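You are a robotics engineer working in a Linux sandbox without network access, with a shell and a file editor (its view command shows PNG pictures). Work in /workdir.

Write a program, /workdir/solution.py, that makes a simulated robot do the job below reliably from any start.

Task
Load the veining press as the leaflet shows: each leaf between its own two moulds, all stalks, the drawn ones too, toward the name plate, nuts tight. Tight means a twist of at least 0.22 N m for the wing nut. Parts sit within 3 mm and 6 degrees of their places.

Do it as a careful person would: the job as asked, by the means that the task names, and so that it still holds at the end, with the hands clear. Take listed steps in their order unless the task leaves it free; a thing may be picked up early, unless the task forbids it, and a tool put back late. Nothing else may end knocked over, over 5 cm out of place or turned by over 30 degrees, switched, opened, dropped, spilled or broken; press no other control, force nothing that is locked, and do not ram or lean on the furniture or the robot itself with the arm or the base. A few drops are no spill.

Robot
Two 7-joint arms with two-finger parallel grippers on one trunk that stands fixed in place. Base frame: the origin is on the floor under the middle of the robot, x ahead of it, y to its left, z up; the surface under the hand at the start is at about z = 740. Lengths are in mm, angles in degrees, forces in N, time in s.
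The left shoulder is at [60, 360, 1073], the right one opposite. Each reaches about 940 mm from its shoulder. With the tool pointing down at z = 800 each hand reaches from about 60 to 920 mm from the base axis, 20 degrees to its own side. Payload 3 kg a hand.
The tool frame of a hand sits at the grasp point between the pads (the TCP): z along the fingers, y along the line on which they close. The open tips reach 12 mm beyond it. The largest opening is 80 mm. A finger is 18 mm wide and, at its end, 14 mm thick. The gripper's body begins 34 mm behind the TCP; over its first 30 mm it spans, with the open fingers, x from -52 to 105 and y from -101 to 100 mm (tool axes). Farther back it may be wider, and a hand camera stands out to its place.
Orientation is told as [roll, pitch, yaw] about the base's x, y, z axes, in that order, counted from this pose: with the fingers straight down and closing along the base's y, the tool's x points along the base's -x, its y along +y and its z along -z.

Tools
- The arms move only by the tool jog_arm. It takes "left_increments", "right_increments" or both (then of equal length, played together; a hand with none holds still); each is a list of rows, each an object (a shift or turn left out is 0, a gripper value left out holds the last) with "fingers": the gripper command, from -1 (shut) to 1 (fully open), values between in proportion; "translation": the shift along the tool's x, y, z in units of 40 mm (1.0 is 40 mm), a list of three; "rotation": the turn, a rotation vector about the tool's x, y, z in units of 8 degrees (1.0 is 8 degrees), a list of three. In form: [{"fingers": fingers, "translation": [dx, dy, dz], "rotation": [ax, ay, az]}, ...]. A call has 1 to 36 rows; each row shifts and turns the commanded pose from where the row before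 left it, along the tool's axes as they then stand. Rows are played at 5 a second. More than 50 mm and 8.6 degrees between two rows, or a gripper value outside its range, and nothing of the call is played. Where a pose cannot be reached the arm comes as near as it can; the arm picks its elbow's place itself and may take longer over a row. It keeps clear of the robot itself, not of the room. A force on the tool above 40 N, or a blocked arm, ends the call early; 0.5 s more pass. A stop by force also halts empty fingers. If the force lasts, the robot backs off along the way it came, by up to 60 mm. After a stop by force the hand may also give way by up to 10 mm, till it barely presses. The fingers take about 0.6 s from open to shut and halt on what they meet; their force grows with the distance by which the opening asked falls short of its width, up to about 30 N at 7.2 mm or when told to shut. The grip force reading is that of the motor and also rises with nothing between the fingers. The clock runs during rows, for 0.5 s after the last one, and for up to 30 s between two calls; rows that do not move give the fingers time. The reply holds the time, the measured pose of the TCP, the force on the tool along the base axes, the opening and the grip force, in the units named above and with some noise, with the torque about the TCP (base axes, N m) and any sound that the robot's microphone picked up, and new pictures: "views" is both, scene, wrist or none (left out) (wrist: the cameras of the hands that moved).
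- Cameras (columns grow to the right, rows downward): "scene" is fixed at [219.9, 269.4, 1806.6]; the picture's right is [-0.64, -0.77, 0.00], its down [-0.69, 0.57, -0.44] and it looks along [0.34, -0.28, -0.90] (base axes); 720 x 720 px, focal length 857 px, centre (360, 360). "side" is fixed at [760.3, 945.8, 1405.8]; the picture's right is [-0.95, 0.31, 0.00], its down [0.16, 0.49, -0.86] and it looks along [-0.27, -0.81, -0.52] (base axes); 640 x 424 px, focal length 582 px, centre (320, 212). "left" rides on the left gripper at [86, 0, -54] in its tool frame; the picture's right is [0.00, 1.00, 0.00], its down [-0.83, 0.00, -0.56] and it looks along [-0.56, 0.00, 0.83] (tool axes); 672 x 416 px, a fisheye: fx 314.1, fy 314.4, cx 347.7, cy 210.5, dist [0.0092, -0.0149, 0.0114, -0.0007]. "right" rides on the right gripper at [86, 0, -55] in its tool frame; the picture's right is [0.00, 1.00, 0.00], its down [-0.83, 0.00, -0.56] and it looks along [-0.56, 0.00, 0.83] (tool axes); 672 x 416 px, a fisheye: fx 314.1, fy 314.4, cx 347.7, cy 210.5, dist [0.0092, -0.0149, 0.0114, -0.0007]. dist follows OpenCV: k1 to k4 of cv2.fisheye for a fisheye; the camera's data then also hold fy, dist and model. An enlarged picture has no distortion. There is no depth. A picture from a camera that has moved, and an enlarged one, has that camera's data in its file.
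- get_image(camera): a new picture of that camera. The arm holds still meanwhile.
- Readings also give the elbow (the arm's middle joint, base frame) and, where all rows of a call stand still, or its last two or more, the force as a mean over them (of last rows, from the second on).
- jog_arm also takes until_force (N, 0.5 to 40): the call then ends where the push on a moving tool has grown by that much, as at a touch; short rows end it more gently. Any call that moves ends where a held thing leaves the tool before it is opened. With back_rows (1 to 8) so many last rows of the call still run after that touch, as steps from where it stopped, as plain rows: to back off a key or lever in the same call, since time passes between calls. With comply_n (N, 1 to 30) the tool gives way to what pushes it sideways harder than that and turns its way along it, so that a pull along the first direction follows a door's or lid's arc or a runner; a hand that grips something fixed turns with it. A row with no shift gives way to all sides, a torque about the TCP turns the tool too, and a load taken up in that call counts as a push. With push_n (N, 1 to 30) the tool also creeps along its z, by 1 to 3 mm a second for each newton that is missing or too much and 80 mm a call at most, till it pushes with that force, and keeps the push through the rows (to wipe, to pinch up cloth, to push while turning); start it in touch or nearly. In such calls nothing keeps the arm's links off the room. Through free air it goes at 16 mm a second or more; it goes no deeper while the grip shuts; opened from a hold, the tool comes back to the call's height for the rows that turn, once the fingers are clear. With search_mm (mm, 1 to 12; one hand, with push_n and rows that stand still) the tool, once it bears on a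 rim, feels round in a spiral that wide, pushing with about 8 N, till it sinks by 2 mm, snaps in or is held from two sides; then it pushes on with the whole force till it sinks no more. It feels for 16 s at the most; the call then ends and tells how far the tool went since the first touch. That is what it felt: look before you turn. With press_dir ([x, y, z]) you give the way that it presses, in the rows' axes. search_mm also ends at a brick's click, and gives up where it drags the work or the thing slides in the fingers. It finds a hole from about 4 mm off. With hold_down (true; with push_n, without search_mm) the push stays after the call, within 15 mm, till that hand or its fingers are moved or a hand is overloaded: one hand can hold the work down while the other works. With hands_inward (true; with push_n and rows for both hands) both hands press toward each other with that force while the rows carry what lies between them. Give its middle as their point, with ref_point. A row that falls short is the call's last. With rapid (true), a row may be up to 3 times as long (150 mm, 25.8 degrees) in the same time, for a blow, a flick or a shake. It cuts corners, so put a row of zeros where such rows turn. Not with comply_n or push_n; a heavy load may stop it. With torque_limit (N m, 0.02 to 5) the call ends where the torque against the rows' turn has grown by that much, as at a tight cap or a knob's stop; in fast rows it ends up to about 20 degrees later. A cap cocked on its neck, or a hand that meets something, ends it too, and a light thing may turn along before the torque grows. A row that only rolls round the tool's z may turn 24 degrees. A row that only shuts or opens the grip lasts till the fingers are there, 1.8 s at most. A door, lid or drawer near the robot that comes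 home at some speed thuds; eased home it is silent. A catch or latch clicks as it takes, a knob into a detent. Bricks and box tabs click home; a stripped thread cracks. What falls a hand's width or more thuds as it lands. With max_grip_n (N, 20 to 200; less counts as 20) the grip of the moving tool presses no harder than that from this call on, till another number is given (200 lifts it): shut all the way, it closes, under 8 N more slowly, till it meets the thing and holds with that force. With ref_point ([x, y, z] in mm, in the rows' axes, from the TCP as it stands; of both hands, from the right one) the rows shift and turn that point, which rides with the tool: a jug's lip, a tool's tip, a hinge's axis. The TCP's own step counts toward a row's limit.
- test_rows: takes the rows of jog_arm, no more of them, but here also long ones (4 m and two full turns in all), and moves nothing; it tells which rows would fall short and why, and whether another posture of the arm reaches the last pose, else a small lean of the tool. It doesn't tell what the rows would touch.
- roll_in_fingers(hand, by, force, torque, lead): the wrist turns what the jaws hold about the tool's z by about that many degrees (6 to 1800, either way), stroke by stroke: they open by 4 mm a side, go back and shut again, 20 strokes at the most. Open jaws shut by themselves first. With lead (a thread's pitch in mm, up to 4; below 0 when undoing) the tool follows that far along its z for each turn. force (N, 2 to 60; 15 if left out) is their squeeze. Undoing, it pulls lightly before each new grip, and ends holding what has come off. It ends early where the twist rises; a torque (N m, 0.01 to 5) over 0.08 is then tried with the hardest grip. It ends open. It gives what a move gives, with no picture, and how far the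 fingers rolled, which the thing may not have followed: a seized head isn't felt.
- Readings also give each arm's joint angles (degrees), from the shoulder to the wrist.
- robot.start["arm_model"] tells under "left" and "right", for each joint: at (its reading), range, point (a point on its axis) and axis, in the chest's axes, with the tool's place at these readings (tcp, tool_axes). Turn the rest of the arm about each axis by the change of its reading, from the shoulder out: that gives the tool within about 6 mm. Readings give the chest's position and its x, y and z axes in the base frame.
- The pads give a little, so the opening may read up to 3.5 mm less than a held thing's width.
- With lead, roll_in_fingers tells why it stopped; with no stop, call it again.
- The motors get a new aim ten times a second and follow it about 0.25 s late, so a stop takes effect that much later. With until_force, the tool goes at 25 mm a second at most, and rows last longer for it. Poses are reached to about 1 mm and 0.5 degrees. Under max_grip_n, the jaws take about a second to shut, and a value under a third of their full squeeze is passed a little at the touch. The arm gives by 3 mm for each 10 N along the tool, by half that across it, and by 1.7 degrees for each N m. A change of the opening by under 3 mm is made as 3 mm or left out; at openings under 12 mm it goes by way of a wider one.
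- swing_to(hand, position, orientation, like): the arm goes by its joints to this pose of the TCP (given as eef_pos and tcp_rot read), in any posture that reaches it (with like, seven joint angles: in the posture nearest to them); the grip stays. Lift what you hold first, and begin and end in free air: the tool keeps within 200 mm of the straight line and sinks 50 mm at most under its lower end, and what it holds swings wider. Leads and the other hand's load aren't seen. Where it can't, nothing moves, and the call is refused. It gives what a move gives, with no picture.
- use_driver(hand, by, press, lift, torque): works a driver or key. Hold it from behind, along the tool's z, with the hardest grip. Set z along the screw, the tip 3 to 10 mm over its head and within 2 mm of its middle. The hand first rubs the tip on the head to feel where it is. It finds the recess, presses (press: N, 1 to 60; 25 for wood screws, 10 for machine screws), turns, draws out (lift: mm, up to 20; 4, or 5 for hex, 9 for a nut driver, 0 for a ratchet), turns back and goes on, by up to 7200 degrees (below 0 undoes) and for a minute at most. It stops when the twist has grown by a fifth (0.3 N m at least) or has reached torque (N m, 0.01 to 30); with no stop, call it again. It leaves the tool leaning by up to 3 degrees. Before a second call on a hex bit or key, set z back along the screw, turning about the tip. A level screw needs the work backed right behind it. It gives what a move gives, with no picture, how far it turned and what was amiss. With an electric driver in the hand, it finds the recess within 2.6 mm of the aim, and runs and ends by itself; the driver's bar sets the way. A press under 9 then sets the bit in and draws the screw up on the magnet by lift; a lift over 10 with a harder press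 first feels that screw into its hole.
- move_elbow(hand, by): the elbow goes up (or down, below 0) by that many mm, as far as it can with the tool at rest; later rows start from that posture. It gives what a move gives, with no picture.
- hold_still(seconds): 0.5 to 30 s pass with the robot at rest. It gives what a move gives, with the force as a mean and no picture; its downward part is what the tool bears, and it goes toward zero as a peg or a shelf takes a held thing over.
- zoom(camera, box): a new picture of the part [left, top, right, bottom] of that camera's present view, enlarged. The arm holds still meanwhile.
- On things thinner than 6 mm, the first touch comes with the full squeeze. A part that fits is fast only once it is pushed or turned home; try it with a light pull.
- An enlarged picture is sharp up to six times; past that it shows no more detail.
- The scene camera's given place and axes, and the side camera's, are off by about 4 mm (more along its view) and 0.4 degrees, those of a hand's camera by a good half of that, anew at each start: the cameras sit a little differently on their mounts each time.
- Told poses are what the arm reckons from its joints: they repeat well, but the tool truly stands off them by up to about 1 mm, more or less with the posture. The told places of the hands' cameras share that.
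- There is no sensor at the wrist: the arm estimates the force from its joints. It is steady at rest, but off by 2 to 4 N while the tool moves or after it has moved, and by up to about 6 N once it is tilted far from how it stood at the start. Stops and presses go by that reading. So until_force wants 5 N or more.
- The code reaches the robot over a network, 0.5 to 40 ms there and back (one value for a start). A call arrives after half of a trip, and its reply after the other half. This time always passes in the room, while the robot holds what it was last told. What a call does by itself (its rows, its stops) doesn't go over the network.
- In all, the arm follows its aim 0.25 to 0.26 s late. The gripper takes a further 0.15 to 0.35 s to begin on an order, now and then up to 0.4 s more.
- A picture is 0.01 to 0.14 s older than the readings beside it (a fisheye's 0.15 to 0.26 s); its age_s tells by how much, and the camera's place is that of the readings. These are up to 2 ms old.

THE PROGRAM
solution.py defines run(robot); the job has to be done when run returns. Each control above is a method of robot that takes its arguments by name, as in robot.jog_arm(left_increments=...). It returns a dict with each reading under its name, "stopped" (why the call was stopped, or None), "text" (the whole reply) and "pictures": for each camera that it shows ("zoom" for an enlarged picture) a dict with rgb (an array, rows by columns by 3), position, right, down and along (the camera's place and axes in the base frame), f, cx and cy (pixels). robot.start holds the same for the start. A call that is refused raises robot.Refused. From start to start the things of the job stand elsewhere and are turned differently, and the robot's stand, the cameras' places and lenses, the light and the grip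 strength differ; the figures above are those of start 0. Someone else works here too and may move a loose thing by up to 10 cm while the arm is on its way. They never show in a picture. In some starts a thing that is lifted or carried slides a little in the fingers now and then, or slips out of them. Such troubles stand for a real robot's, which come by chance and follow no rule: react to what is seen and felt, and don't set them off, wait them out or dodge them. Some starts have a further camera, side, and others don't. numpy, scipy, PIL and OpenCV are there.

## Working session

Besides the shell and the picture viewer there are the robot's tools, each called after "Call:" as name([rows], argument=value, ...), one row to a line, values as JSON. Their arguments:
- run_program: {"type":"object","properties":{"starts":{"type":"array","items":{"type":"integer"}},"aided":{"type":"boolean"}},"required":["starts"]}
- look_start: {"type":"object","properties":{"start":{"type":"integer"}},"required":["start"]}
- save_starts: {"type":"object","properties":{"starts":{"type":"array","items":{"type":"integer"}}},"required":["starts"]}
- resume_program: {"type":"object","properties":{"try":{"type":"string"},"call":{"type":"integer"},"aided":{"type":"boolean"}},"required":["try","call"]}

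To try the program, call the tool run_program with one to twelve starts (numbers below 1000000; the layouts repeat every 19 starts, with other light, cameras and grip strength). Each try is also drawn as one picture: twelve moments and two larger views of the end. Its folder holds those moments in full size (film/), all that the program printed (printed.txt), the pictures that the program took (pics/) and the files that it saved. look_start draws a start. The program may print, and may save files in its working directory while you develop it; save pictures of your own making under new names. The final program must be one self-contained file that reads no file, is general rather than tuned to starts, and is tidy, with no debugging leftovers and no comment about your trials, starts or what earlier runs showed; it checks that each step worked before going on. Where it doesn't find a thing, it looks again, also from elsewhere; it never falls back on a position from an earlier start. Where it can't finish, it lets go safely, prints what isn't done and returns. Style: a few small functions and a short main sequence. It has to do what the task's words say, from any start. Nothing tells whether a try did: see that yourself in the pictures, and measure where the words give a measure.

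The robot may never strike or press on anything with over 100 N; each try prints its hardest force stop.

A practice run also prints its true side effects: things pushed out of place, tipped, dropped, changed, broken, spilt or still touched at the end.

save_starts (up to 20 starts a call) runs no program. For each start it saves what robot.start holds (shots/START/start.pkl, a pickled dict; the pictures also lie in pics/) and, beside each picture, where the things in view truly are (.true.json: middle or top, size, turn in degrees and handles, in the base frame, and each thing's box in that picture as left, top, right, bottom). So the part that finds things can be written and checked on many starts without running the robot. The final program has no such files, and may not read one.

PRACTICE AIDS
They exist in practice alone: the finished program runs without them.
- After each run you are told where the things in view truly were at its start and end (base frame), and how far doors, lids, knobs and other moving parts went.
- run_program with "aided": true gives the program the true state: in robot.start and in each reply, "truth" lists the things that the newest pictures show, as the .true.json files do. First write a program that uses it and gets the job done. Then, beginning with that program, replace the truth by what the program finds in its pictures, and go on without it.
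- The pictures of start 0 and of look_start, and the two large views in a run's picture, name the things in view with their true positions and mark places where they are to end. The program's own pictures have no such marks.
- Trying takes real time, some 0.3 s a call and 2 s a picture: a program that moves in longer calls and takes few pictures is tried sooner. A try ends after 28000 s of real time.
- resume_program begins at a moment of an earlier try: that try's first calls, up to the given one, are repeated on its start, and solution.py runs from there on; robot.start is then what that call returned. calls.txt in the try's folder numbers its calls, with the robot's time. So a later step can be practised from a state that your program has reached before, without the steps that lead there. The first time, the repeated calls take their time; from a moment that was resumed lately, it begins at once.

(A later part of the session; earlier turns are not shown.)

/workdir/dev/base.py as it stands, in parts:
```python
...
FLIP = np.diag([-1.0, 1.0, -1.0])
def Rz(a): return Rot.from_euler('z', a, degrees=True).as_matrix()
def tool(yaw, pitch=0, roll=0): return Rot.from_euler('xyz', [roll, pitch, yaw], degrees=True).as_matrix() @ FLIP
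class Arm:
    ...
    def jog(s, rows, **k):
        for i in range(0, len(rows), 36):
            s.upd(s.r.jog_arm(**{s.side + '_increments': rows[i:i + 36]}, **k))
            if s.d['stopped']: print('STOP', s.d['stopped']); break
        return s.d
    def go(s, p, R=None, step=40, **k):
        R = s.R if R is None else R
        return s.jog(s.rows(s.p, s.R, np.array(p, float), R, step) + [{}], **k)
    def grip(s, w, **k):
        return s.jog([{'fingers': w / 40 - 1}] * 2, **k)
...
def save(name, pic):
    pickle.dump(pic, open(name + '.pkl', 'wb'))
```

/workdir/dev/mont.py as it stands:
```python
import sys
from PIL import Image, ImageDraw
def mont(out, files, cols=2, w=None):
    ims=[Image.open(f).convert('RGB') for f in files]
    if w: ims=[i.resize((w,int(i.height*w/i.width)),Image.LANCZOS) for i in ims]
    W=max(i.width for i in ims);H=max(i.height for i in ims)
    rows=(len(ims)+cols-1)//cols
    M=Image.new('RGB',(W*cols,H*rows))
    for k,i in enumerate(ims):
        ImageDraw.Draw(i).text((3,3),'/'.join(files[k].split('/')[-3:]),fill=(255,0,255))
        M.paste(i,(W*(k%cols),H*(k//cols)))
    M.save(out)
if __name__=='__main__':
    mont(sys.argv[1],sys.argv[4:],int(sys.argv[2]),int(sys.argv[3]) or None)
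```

View /tmp/a.png

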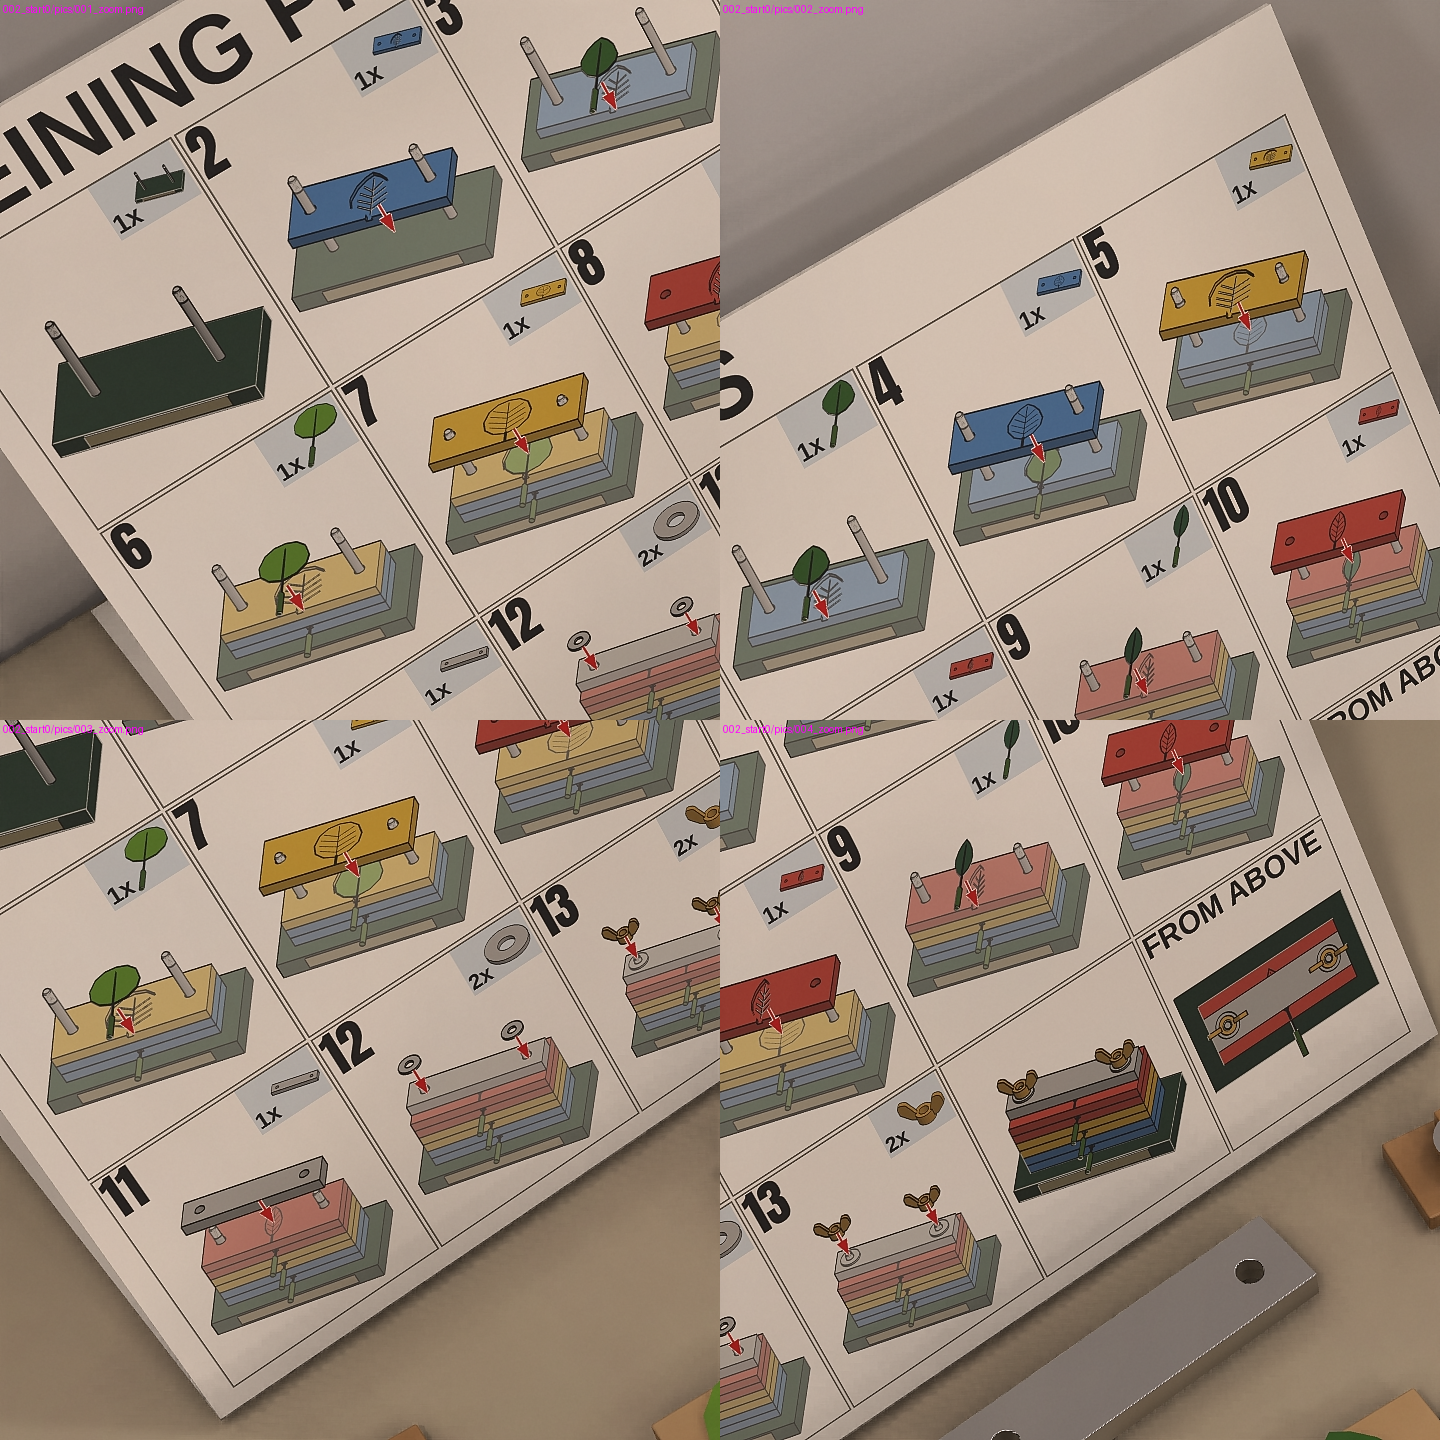

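View /tmp/b.png

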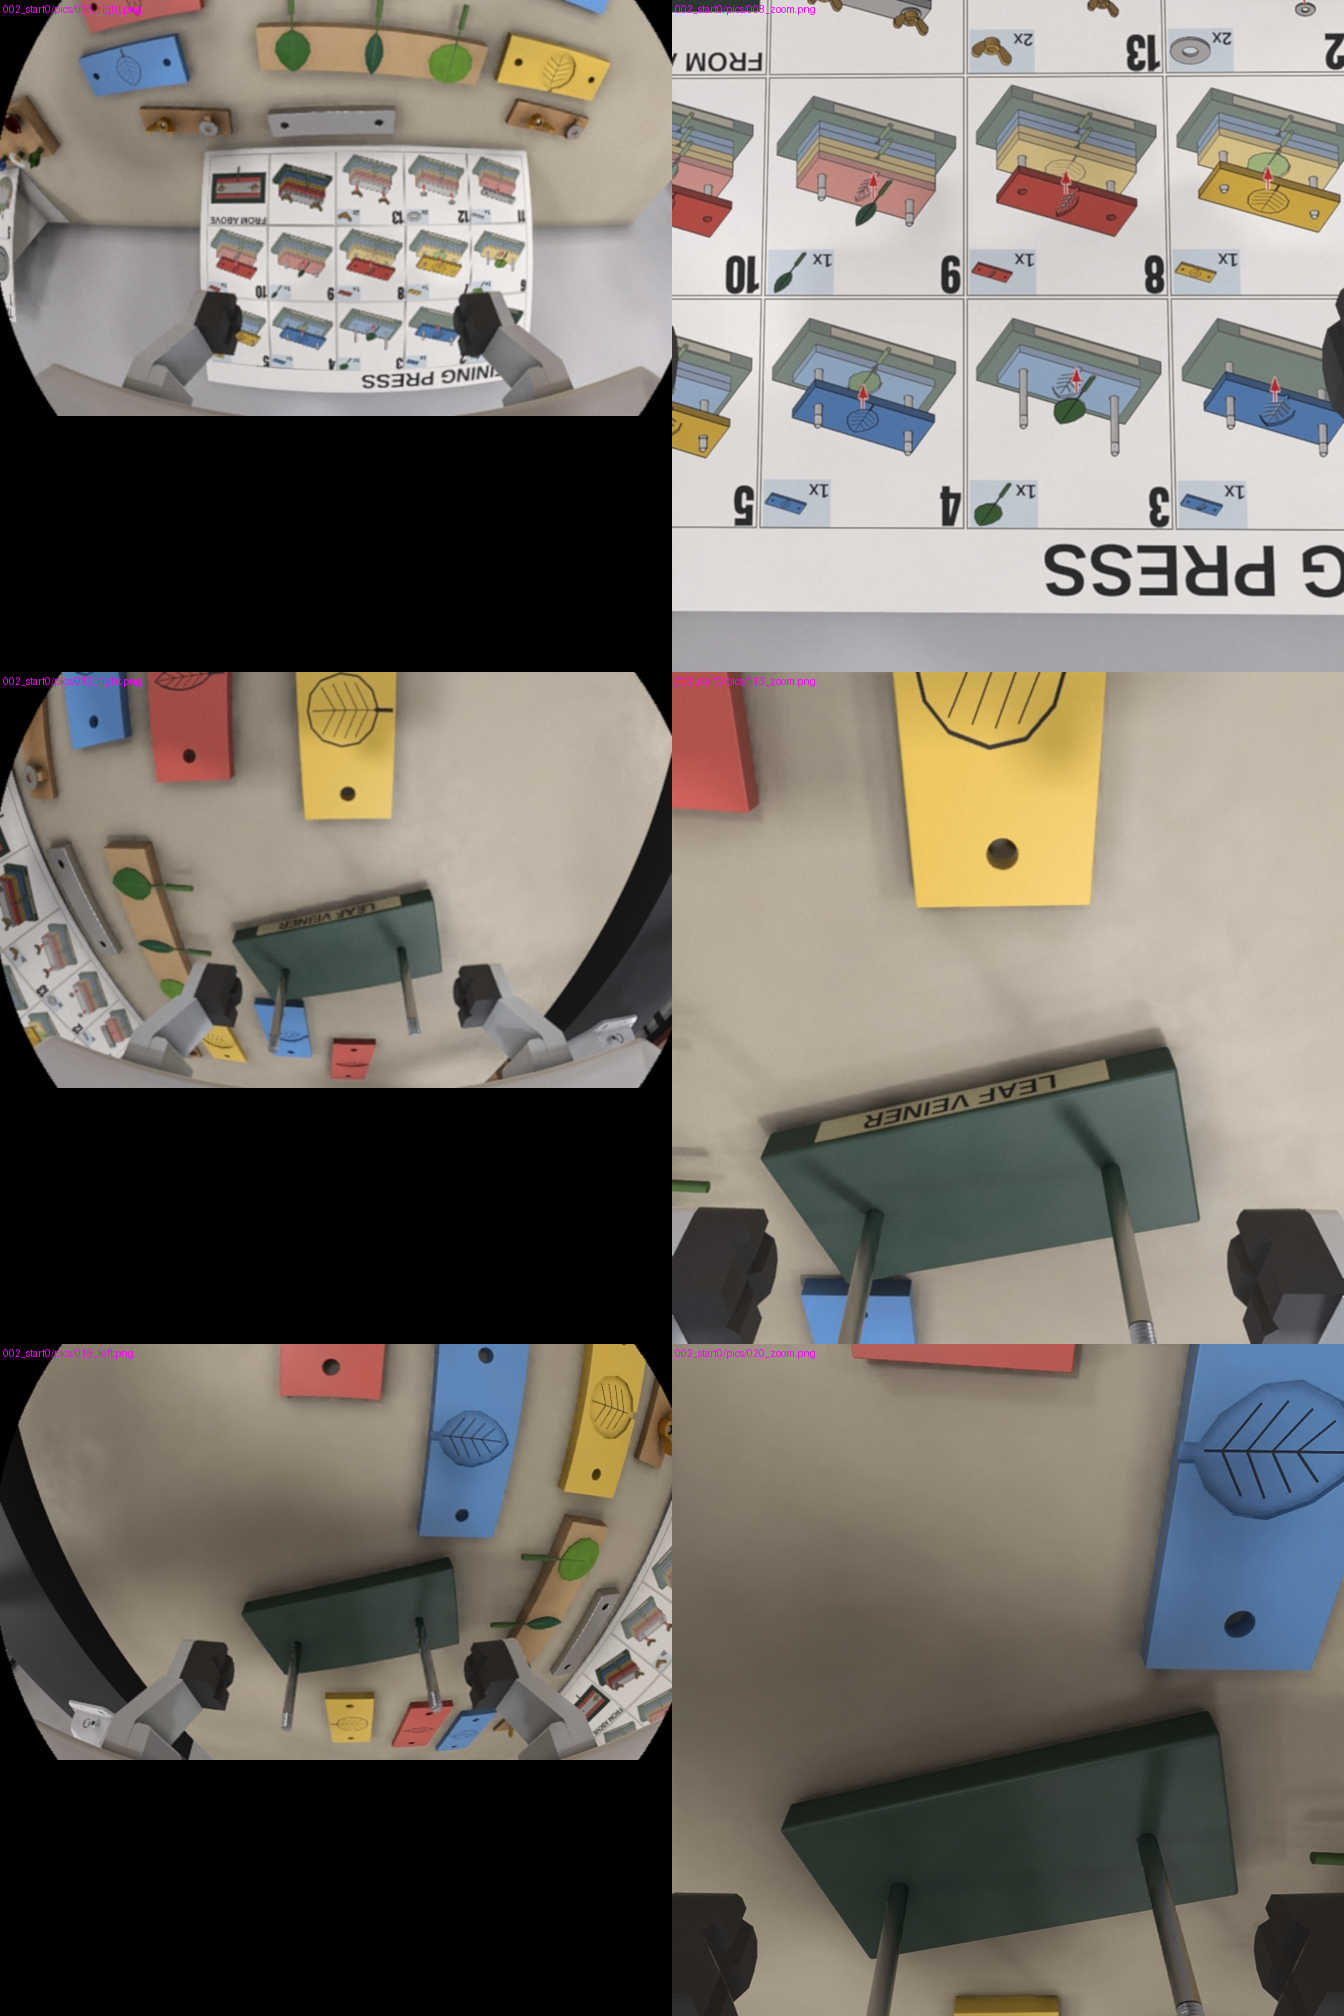

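```bash
cd /workdir; cat >> dev/base.py <<'E'
def project(pic, P):
    v = np.atleast_2d(P) - pic['position']
    x, y, z = v @ pic['right'], v @ pic['down'], v @ pic['along']
    if pic.get('model') == 'fisheye':
        r = np.hypot(x, y) + 1e-9; t = np.arctan2(r, z); k = pic['dist']
        td = t * (1 + k[0]*t**2 + k[1]*t**4 + k[2]*t**6 + k[3]*t**8)
        return np.stack([pic['cx'] + pic['f'] * td * x / r, pic['cy'] + pic['fy'] * td * y / r], -1)
    return np.stack([pic['cx'] + pic['f'] * x / z, pic['cy'] + pic['f'] * y / z], -1)
def campic(a):
    p0 = a.r.start['pictures'][a.side]
    R0 = Rot.from_euler('xyz', a.r.start[a.side + '_tcp_rot'], degrees=True).as_matrix() @ FLIP
    c = dict(p0); c['position'] = a.p + a.R @ R0.T @ (p0['position'] - np.array(a.r.start[a.side + '_eef_pos']))
    for k in ('right', 'down', 'along'): c[k] = a.R @ R0.T @ p0[k]
    return c
def zoom_at(a, P, half=56):
    u, v = project(campic(a), np.array(P, float))[0]
    u = np.clip(u, half, 672 - half); v = np.clip(v, half, 416 - half)
    return a.r.zoom(camera=a.side, box=[int(u - half), int(v - half), int(u + half), int(v + half)])['pictures']['zoom']
E
cat dev/base.py > solution.py; cat >> solution.py <<'E'
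def run(robot):
    L, R = Arm(robot,'left'), Arm(robot,'right')
    T=robot.start['truth']
    nuts=sorted([t for t in T if 'nut' in t['name']],key=lambda t:-t['tilt'])
    print(nuts)
    n=np.array(nuts[0]['centre'])
    a=R if n[1]<150 else L
    w=min([np.array(t['centre']) for t in T if 'washer' in t['name']],key=lambda w:np.linalg.norm(w-n))
    a.go([n[0]-60,n[1],950],tool(0))
    a.go([n[0]-30,n[1],830],tool(0))
    zoom_at(a,n); zoom_at(a,w)
    a.go([n[0]-70,n[1],800],tool(0,-25))
    zoom_at(a,n); zoom_at(a,w)
    a.go([n[0]-70,n[1],850],tool(0,0))
    s=1 if a is R else -1
    a.go([n[0]-30,n[1]-s*20,830],tool(s*70,0))
    zoom_at(a,n); zoom_at(a,w)
    a.go([n[0]-70,n[1],950],tool(0,0))
E
```

```text
(no output)
```

Call:
run_program(starts=[0,1,3,7,9,17], aided=true)

```text
start 0: the program ran to its end; ended at 13 s after 12 calls; force stops 0; side effects: none; picture: runs/003_start0/film.png
truly, at the start (base frame, mm): veining press base middle [546.0, 26.0, 789.0], turned 16.0 degrees; blue lower mould middle [617.0, 183.0, 745.0], turned -91.0 degrees; wired rose leaf middle [703.0, -50.0, 755.0], turned -94.0 degrees; blue upper mould middle [718.0, -238.0, 745.0], turned -92.0 degrees; yellow lower mould middle [724.0, 222.0, 745.0], turned 89.0 degrees; wired round leaf middle [713.0, 98.0, 755.0], turned -94.0 degrees; yellow upper mould middle [542.0, -169.0, 745.0], turned -89.0 degrees; red lower mould middle [534.0, 273.0, 745.0], turned -94.0 degrees; wired willow leaf middle [708.0, 24.0, 755.0], turned -94.0 degrees; red upper mould middle [639.0, -199.0, 745.0], turned -94.0 degrees; press bar middle [814.0, -20.0, 746.0], turned -89.0 degrees; washer middle [798.0, 283.0, 757.0], turned -95.0 degrees; washer middle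 [808.0, -161.0, 757.0], turned -100.0 degrees; wing nut middle [793.0, 222.0, 759.0], turned -95.0 degrees; wing nut middle [798.0, -221.0, 759.0], turned -100.0 degrees; red rose pick middle [727.0, -477.0, 769.0], turned -90.0 degrees
truly, at the end (base frame, mm): veining press base middle [546.0, 26.0, 789.0], turned 16.0 degrees; blue lower mould middle [617.0, 183.0, 745.0], turned -91.0 degrees; wired rose leaf middle [703.0, -50.0, 755.0], turned -94.0 degrees; blue upper mould middle [718.0, -238.0, 745.0], turned -92.0 degrees; yellow lower mould middle [724.0, 222.0, 745.0], turned 89.0 degrees; wired round leaf middle [713.0, 98.0, 755.0], turned -94.0 degrees; yellow upper mould middle [542.0, -169.0, 745.0], turned -89.0 degrees; red lower mould middle [534.0, 273.0, 745.0], turned -94.0 degrees; wired willow leaf middle [708.0, 24.0, 755.0], turned -94.0 degrees; red upper mould middle [639.0, -199.0, 745.0], turned -94.0 degrees; press bar middle [814.0, -20.0, 746.0], turned -89.0 degrees; washer middle [798.0, 283.0, 757.0], turned -95.0 degrees; washer middle [808.0, -161.0, 757.0], turned -100.0 degrees; wing nut middle [793.0, 222.0, 759.0], turned -95.0 degrees; wing nut middle [798.0, -221.0, 759.0], turned -100.0 degrees; nut board middle [795.0, 247.0, 748.0], turned -95.0 degrees
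[{'name': 'wing nut', 'centre': [793.0, 222.0, 759.0], 'size': [40.0, 16.0, 22.0], 'yaw': -95.0, 'tilt': 0, 'foot_top_z': [748.0, 770.0]}, {'name': 'wing nut', 'centre': [798.0, -221.0, 759.0], 'size': [40.0, 16.0, 22.0], 'yaw': -100.0, 'tilt': 0, 'foot_top_z': [748.0, 770.0]}]

start 1: the program ran to its end; ended at 12 s after 12 calls; force stops 0; side effects: none; picture: runs/003_start1/film.png
truly, at the start (base frame, mm): veining press base middle [530.0, 234.0, 789.0], turned 125.0 degrees; blue lower mould middle [590.0, 466.0, 745.0], turned -89.0 degrees; wired rose leaf middle [680.0, 156.0, 755.0], turned -90.0 degrees; blue upper mould middle [678.0, -39.0, 745.0], turned -82.0 degrees; yellow lower mould middle [666.0, 432.0, 745.0], turned -88.0 degrees; wired round leaf middle [680.0, 304.0, 755.0], turned -90.0 degrees; yellow upper mould middle [445.0, 9.0, 745.0], turned -57.0 degrees; red lower mould middle [488.0, 487.0, 745.0], turned -73.0 degrees; wired willow leaf middle [680.0, 230.0, 755.0], turned -90.0 degrees; red upper mould middle [572.0, 49.0, 745.0], turned -92.0 degrees; press bar middle [757.0, 250.0, 746.0], turned -90.0 degrees; washer middle [747.0, 462.0, 757.0], turned -82.0 degrees; washer middle [761.0, 47.0, 757.0], turned -88.0 degrees; wing nut middle [756.0, 402.0, 759.0], turned -82.0 degrees; wing nut middle [741.0, -6.0, 750.0], turned -93.0 degrees; cork block middle [698.0, 230.0, 747.0], turned -90.0 degrees
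truly, at the end (base frame, mm): veining press base middle [530.0, 234.0, 789.0], turned 125.0 degrees; blue lower mould middle [590.0, 466.0, 745.0], turned -89.0 degrees; wired rose leaf middle [680.0, 156.0, 755.0], turned -90.0 degrees; blue upper mould middle [678.0, -39.0, 745.0], turned -82.0 degrees; yellow lower mould middle [666.0, 432.0, 745.0], turned -88.0 degrees; wired round leaf middle [680.0, 304.0, 755.0], turned -90.0 degrees; yellow upper mould middle [445.0, 9.0, 745.0], turned -57.0 degrees; red lower mould middle [488.0, 487.0, 745.0], turned -73.0 degrees; wired willow leaf middle [680.0, 230.0, 755.0], turned -90.0 degrees; red upper mould middle [572.0, 49.0, 745.0], turned -92.0 degrees; press bar middle [757.0, 250.0, 746.0], turned -90.0 degrees; washer middle [747.0, 462.0, 757.0], turned -82.0 degrees; washer middle [761.0, 47.0, 757.0], turned -88.0 degrees; wing nut middle [756.0, 402.0, 759.0], turned -82.0 degrees; wing nut middle [741.0, -6.0, 750.0], turned -93.0 degrees; nut board middle [763.0, 11.0, 748.0], turned -88.0 degrees
[{'name': 'wing nut', 'centre': [741.0, -6.0, 750.0], 'size': [40.0, 16.0, 22.0], 'yaw': -93.0, 'tilt': 151, 'foot_top_z': [737.0, 764.0]}, {'name': 'wing nut', 'centre': [756.0, 402.0, 759.0], 'size': [40.0, 16.0, 22.0], 'yaw': -82.0, 'tilt': 0, 'foot_top_z': [748.0, 770.0]}]

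start 3: the program ran to its end; ended at 12 s after 12 calls; force stops 0; side effects: none; picture: runs/003_start3/film.png
truly, at the start (base frame, mm): veining press base middle [511.0, 146.0, 789.0], turned 117.0 degrees; blue lower mould middle [627.0, 341.0, 745.0], turned -74.0 degrees; wired rose leaf middle [675.0, 42.0, 755.0], turned -81.0 degrees; blue upper mould middle [728.0, -106.0, 745.0], turned -87.0 degrees; yellow lower mould middle [746.0, 350.0, 745.0], turned -84.0 degrees; wired round leaf middle [653.0, 188.0, 755.0], turned -81.0 degrees; yellow upper mould middle [514.0, -91.0, 745.0], turned -69.0 degrees; red lower mould middle [492.0, 355.0, 745.0], turned -74.0 degrees; wired willow leaf middle [664.0, 115.0, 755.0], turned -81.0 degrees; red upper mould middle [634.0, -83.0, 745.0], turned -91.0 degrees; press bar middle [811.0, 174.0, 746.0], turned -93.0 degrees; washer middle [816.0, 366.0, 757.0], turned -90.0 degrees; washer middle [816.0, -34.0, 757.0], turned -90.0 degrees; wing nut middle [816.0, 305.0, 759.0], turned -90.0 degrees; wing nut middle [803.0, -93.0, 754.0], turned 44.0 degrees; red rose pick middle [727.0, -377.0, 769.0], turned -90.0 degrees
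truly, at the end (base frame, mm): veining press base middle [511.0, 146.0, 789.0], turned 117.0 degrees; blue lower mould middle [627.0, 341.0, 745.0], turned -74.0 degrees; wired rose leaf middle [675.0, 42.0, 755.0], turned -81.0 degrees; blue upper mould middle [728.0, -106.0, 745.0], turned -87.0 degrees; yellow lower mould middle [746.0, 350.0, 745.0], turned -84.0 degrees; wired round leaf middle [653.0, 188.0, 755.0], turned -81.0 degrees; yellow upper mould middle [514.0, -91.0, 745.0], turned -69.0 degrees; red lower mould middle [492.0, 355.0, 745.0], turned -74.0 degrees; wired willow leaf middle [664.0, 115.0, 755.0], turned -81.0 degrees; red upper mould middle [634.0, -83.0, 745.0], turned -91.0 degrees; press bar middle [811.0, 174.0, 746.0], turned -93.0 degrees; washer middle [816.0, 366.0, 757.0], turned -90.0 degrees; washer middle [816.0, -34.0, 757.0], turned -90.0 degrees; wing nut middle [816.0, 305.0, 759.0], turned -90.0 degrees; wing nut middle [803.0, -93.0, 754.0], turned 44.0 degrees; nut board middle [816.0, -70.0, 748.0], turned -90.0 degrees
[{'name': 'wing nut', 'centre': [803.0, -93.0, 754.0], 'size': [40.0, 16.0, 22.0], 'yaw': 44.0, 'tilt': 116, 'foot_top_z': [743.0, 766.0]}, {'name': 'wing nut', 'centre': [816.0, 305.0, 759.0], 'size': [40.0, 16.0, 22.0], 'yaw': -90.0, 'tilt': 0, 'foot_top_z': [748.0, 770.0]}]

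start 7: the program ran to its end; ended at 12 s after 12 calls; force stops 0; side effects: none; picture: runs/003_start7/film.png
truly, at the start (base frame, mm): veining press base middle [508.0, 131.0, 789.0], turned -108.0 degrees; blue lower mould middle [605.0, 353.0, 745.0], turned -82.0 degrees; wired rose leaf middle [659.0, 77.0, 755.0], turned -92.0 degrees; blue upper mould middle [683.0, -132.0, 745.0], turned -75.0 degrees; yellow lower mould middle [693.0, 378.0, 745.0], turned 85.0 degrees; wired round leaf middle [664.0, 225.0, 755.0], turned -92.0 degrees; yellow upper mould middle [495.0, -56.0, 745.0], turned -106.0 degrees; red lower mould middle [491.0, 368.0, 745.0], turned -82.0 degrees; wired willow leaf middle [661.0, 151.0, 755.0], turned -92.0 degrees; red upper mould middle [591.0, -118.0, 745.0], turned -92.0 degrees; press bar middle [768.0, 130.0, 746.0], turned -90.0 degrees; washer middle [766.0, 366.0, 757.0], turned -90.0 degrees; washer middle [766.0, -34.0, 757.0], turned -90.0 degrees; wing nut middle [766.0, 305.0, 759.0], turned -90.0 degrees; wing nut middle [764.0, -81.0, 756.0], turned -103.0 degrees; red rose pick middle [677.0, -377.0, 769.0], turned -90.0 degrees
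truly, at the end (base frame, mm): veining press base middle [508.0, 131.0, 789.0], turned -108.0 degrees; blue lower mould middle [605.0, 353.0, 745.0], turned -82.0 degrees; wired rose leaf middle [659.0, 77.0, 755.0], turned -92.0 degrees; blue upper mould middle [683.0, -132.0, 745.0], turned -75.0 degrees; yellow lower mould middle [693.0, 378.0, 745.0], turned 85.0 degrees; wired round leaf middle [664.0, 225.0, 755.0], turned -92.0 degrees; yellow upper mould middle [495.0, -56.0, 745.0], turned -106.0 degrees; red lower mould middle [491.0, 368.0, 745.0], turned -82.0 degrees; wired willow leaf middle [661.0, 151.0, 755.0], turned -92.0 degrees; red upper mould middle [591.0, -118.0, 745.0], turned -92.0 degrees; press bar middle [768.0, 130.0, 746.0], turned -90.0 degrees; washer middle [766.0, 366.0, 757.0], turned -90.0 degrees; washer middle [766.0, -34.0, 757.0], turned -90.0 degrees; wing nut middle [766.0, 305.0, 759.0], turned -90.0 degrees; wing nut middle [764.0, -81.0, 756.0], turned -103.0 degrees; nut board middle [766.0, -70.0, 748.0], turned -90.0 degrees
[{'name': 'wing nut', 'centre': [764.0, -81.0, 756.0], 'size': [40.0, 16.0, 22.0], 'yaw': -103.0, 'tilt': 90, 'foot_top_z': [742.0, 769.0]}, {'name': 'wing nut', 'centre': [766.0, 305.0, 759.0], 'size': [40.0, 16.0, 22.0], 'yaw': -90.0, 'tilt': 0, 'foot_top_z': [748.0, 770.0]}]

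start 9: the program ran to its end; ended at 12 s after 12 calls; force stops 0; side effects: none; picture: runs/003_start9/film.png
truly, at the start (base frame, mm): veining press base middle [533.0, 173.0, 789.0], turned -137.0 degrees; blue lower mould middle [636.0, 401.0, 745.0], turned -78.0 degrees; wired rose leaf middle [697.0, 73.0, 755.0], turned -93.0 degrees; blue upper mould middle [727.0, -121.0, 745.0], turned 100.0 degrees; yellow lower mould middle [727.0, 358.0, 745.0], turned -95.0 degrees; wired round leaf middle [704.0, 221.0, 755.0], turned -93.0 degrees; yellow upper mould middle [524.0, -11.0, 745.0], turned -85.0 degrees; red lower mould middle [520.0, 368.0, 745.0], turned -115.0 degrees; wired willow leaf middle [700.0, 147.0, 755.0], turned -93.0 degrees; red upper mould middle [624.0, -58.0, 745.0], turned -79.0 degrees; press bar middle [812.0, 115.0, 746.0], turned -93.0 degrees; washer middle [814.0, 306.0, 757.0], turned -89.0 degrees; washer middle [816.0, -34.0, 757.0], turned -90.0 degrees; wing nut middle [815.0, 245.0, 759.0], turned -89.0 degrees; wing nut middle [799.0, -115.0, 753.0], turned -42.0 degrees; red rose pick middle [727.0, -377.0, 769.0], turned -90.0 degrees
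truly, at the end (base frame, mm): veining press base middle [533.0, 173.0, 789.0], turned -137.0 degrees; blue lower mould middle [636.0, 401.0, 745.0], turned -78.0 degrees; wired rose leaf middle [697.0, 73.0, 755.0], turned -93.0 degrees; blue upper mould middle [727.0, -121.0, 745.0], turned 100.0 degrees; yellow lower mould middle [727.0, 358.0, 745.0], turned -95.0 degrees; wired round leaf middle [704.0, 221.0, 755.0], turned -93.0 degrees; yellow upper mould middle [524.0, -11.0, 745.0], turned -85.0 degrees; red lower mould middle [520.0, 368.0, 745.0], turned -115.0 degrees; wired willow leaf middle [700.0, 147.0, 755.0], turned -93.0 degrees; red upper mould middle [624.0, -58.0, 745.0], turned -79.0 degrees; press bar middle [812.0, 115.0, 746.0], turned -93.0 degrees; washer middle [814.0, 306.0, 757.0], turned -89.0 degrees; washer middle [816.0, -34.0, 757.0], turned -90.0 degrees; wing nut middle [815.0, 245.0, 759.0], turned -89.0 degrees; wing nut middle [799.0, -115.0, 753.0], turned -42.0 degrees; nut board middle [816.0, -70.0, 748.0], turned -90.0 degrees
[{'name': 'wing nut', 'centre': [799.0, -115.0, 753.0], 'size': [40.0, 16.0, 22.0], 'yaw': -42.0, 'tilt': 130, 'foot_top_z': [735.0, 770.0]}, {'name': 'wing nut', 'centre': [815.0, 245.0, 759.0], 'size': [40.0, 16.0, 22.0], 'yaw': -89.0, 'tilt': 0, 'foot_top_z': [748.0, 770.0]}]

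start 17: the program ran to its end; ended at 11 s after 12 calls; force stops 0; side effects: none; picture: runs/003_start17/film.png
truly, at the start (base frame, mm): veining press base middle [508.0, 44.0, 789.0], turned -143.0 degrees; blue lower mould middle [651.0, 305.0, 745.0], turned -101.0 degrees; wired rose leaf middle [695.0, 24.0, 755.0], turned -80.0 degrees; blue upper mould middle [735.0, -174.0, 745.0], turned -105.0 degrees; yellow lower mould middle [736.0, 317.0, 745.0], turned -89.0 degrees; wired round leaf middle [670.0, 170.0, 755.0], turned -80.0 degrees; yellow upper mould middle [547.0, -152.0, 745.0], turned -94.0 degrees; red lower mould middle [420.0, 267.0, 745.0], turned -68.0 degrees; wired willow leaf middle [683.0, 97.0, 755.0], turned -80.0 degrees; red upper mould middle [637.0, -154.0, 745.0], turned -98.0 degrees; press bar middle [813.0, 113.0, 746.0], turned -86.0 degrees; washer middle [804.0, 309.0, 757.0], turned -88.0 degrees; washer middle [816.0, -84.0, 757.0], turned -90.0 degrees; wing nut middle [808.0, 264.0, 755.0], turned 83.0 degrees; wing nut middle [816.0, -145.0, 759.0], turned -90.0 degrees; cork block middle [700.0, 100.0, 747.0], turned -80.0 degrees
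truly, at the end (base frame, mm): veining press base middle [508.0, 44.0, 789.0], turned -143.0 degrees; blue lower mould middle [651.0, 305.0, 745.0], turned -101.0 degrees; wired rose leaf middle [695.0, 24.0, 755.0], turned -80.0 degrees; blue upper mould middle [735.0, -174.0, 745.0], turned -105.0 degrees; yellow lower mould middle [736.0, 317.0, 745.0], turned -89.0 degrees; wired round leaf middle [670.0, 170.0, 755.0], turned -80.0 degrees; yellow upper mould middle [547.0, -152.0, 745.0], turned -94.0 degrees; red lower mould middle [420.0, 267.0, 745.0], turned -68.0 degrees; wired willow leaf middle [683.0, 97.0, 755.0], turned -80.0 degrees; red upper mould middle [637.0, -154.0, 745.0], turned -98.0 degrees; press bar middle [813.0, 113.0, 746.0], turned -86.0 degrees; washer middle [804.0, 309.0, 757.0], turned -88.0 degrees; washer middle [816.0, -84.0, 757.0], turned -90.0 degrees; wing nut middle [808.0, 264.0, 755.0], turned 83.0 degrees; wing nut middle [816.0, -145.0, 759.0], turned -90.0 degrees; nut board middle [806.0, 273.0, 748.0], turned -88.0 degrees
[{'name': 'wing nut', 'centre': [808.0, 264.0, 755.0], 'size': [40.0, 16.0, 22.0], 'yaw': 83.0, 'tilt': 101, 'foot_top_z': [742.0, 769.0]}, {'name': 'wing nut', 'centre': [816.0, -145.0, 759.0], 'size': [40.0, 16.0, 22.0], 'yaw': -90.0, 'tilt': 0, 'foot_top_z': [748.0, 770.0]}]
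```

```bash
cd /workdir; ls runs/003_start0/pics; python3 dev/mont.py /tmp/a.png 3 520 $(ls runs/003_start0/pics/*zoom.png | awk 'NR%2==1') $(ls runs/003_start0/pics/*zoom.png | awk 'NR%2==0');  python3 dev/mont.py /tmp/b.png 5 380 $(for k in 1 3 5; do for s in 1 3 7 9 17; do ls runs/003_start$s/pics/*zoom.png | sed -n ${k}p; done; done)
```

```text
000_left.json
000_left.png
000_right.json
000_right.png
000_scene.json
000_scene.png
000_side.json
000_side.png
003_zoom.json
003_zoom.png
004_zoom.json
004_zoom.png
007_zoom.json
007_zoom.png
008_zoom.json
008_zoom.png
011_zoom.json
011_zoom.png
012_zoom.json
012_zoom.png
```

View /tmp/a.png

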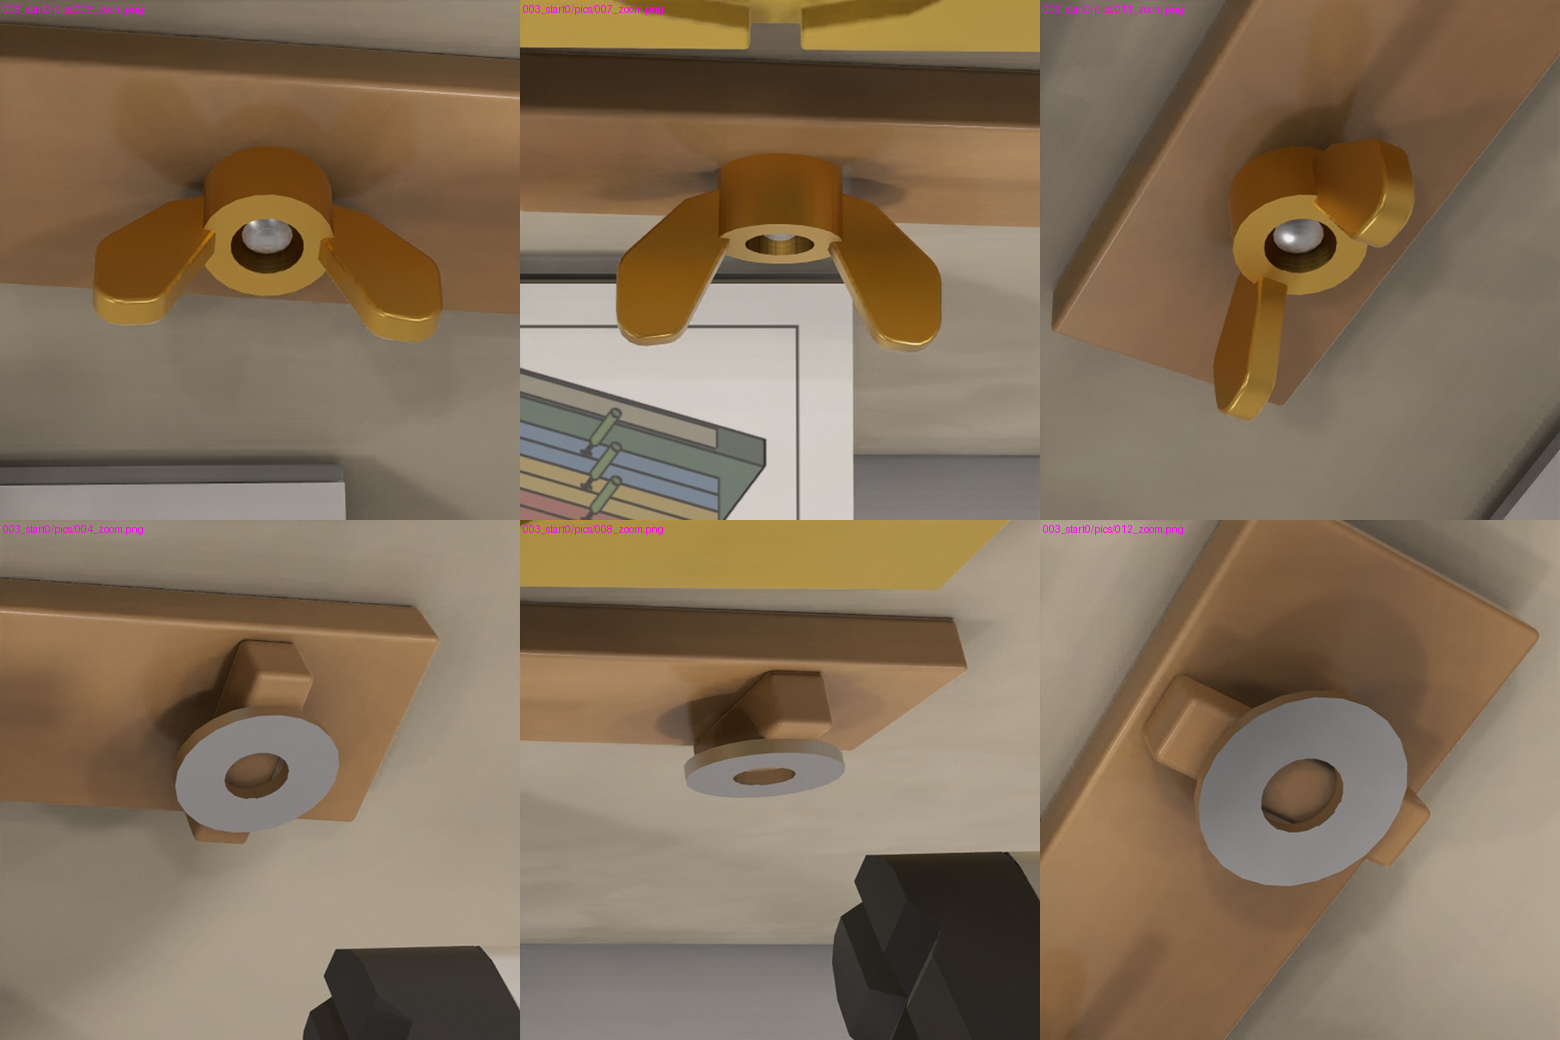

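View /tmp/b.png

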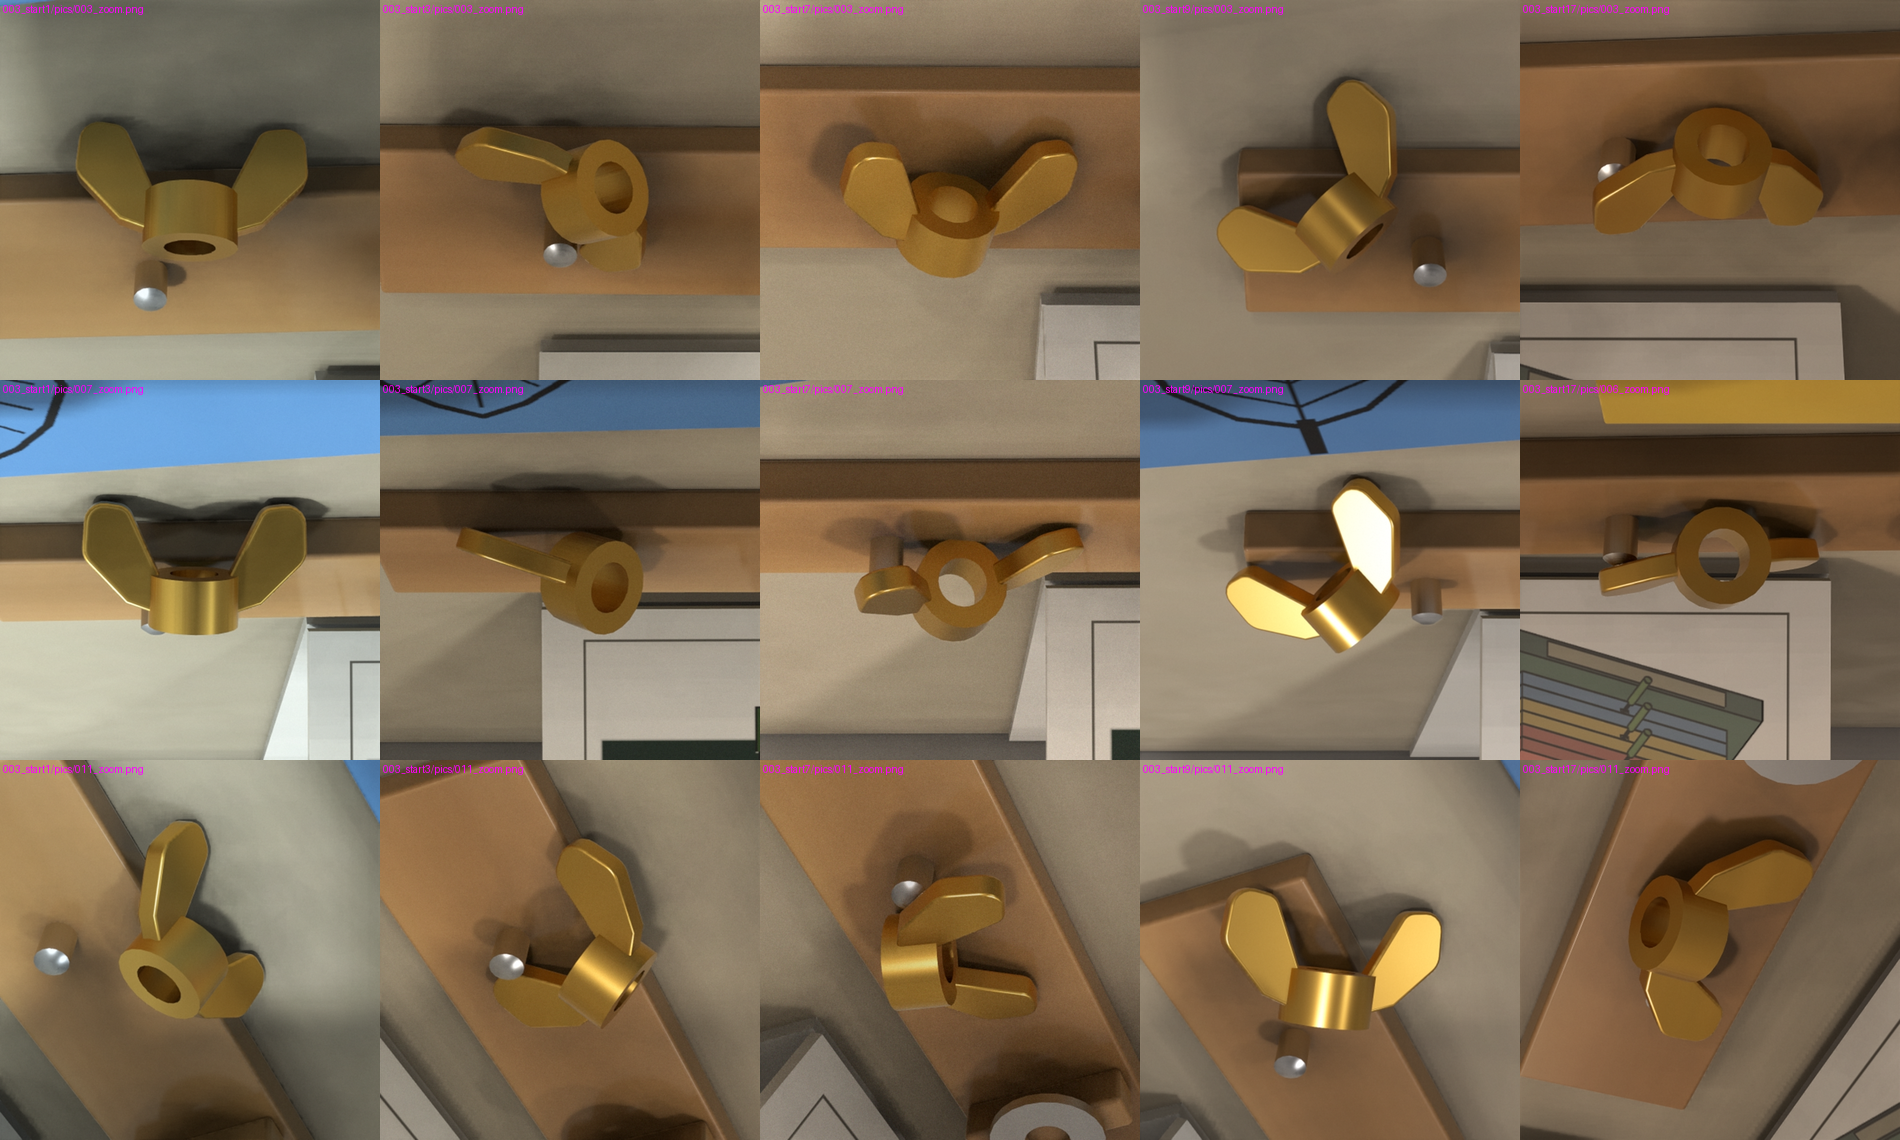

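```bash
cd /workdir; cat dev/base.py > solution.py; cat >> solution.py <<'E'
def run(robot):
    L, R = Arm(robot,'left'), Arm(robot,'right')
    s=robot.start['pictures']['side']
    P=s['position']+s['along']*560+s['down']*40
    def shot(tag,boxes):
        for half,off in boxes:
            u,v=project(s,L.p-L.R[:,2]*off)[0]
            z=robot.zoom(camera='side',box=[int(u-half),int(v-half),int(u+half),int(v+half)])['pictures']['zoom']
            z['p']=L.p;z['R']=L.R;z['w']=L.d['left_grip_width']
            save(f'{tag}_{half}',z)
    v=(P-s['position']);v/=np.linalg.norm(v)
    dn=s['down']-v*(v@s['down']);dn/=np.linalg.norm(dn)
    y=-v; Ra=np.stack([np.cross(y,dn),y,dn],1)
    L.go(P,Ra); print(L.d['text'])
    shot('sy',[(150,60),(53,20)])
    L.go(P,Ra@Rz(90)); print(L.d['text'])
    shot('sx',[(150,60)])
    L.grip(30);L.jog([{}]*3)
    shot('sx30',[(53,20)])
    robot.zoom(camera='left',box=[250,230,440,415])
    L.grip(0);L.jog([{}]*3); print(L.d['text'])
    shot('sx0',[(53,20)])
    robot.zoom(camera='left',box=[250,230,440,415])
    L.grip(80);L.jog([{}]*3)
    L.go(P,Ra@Rz(35)); 
    shot('sd',[(53,20)])
E
```

```text
(no output)
```

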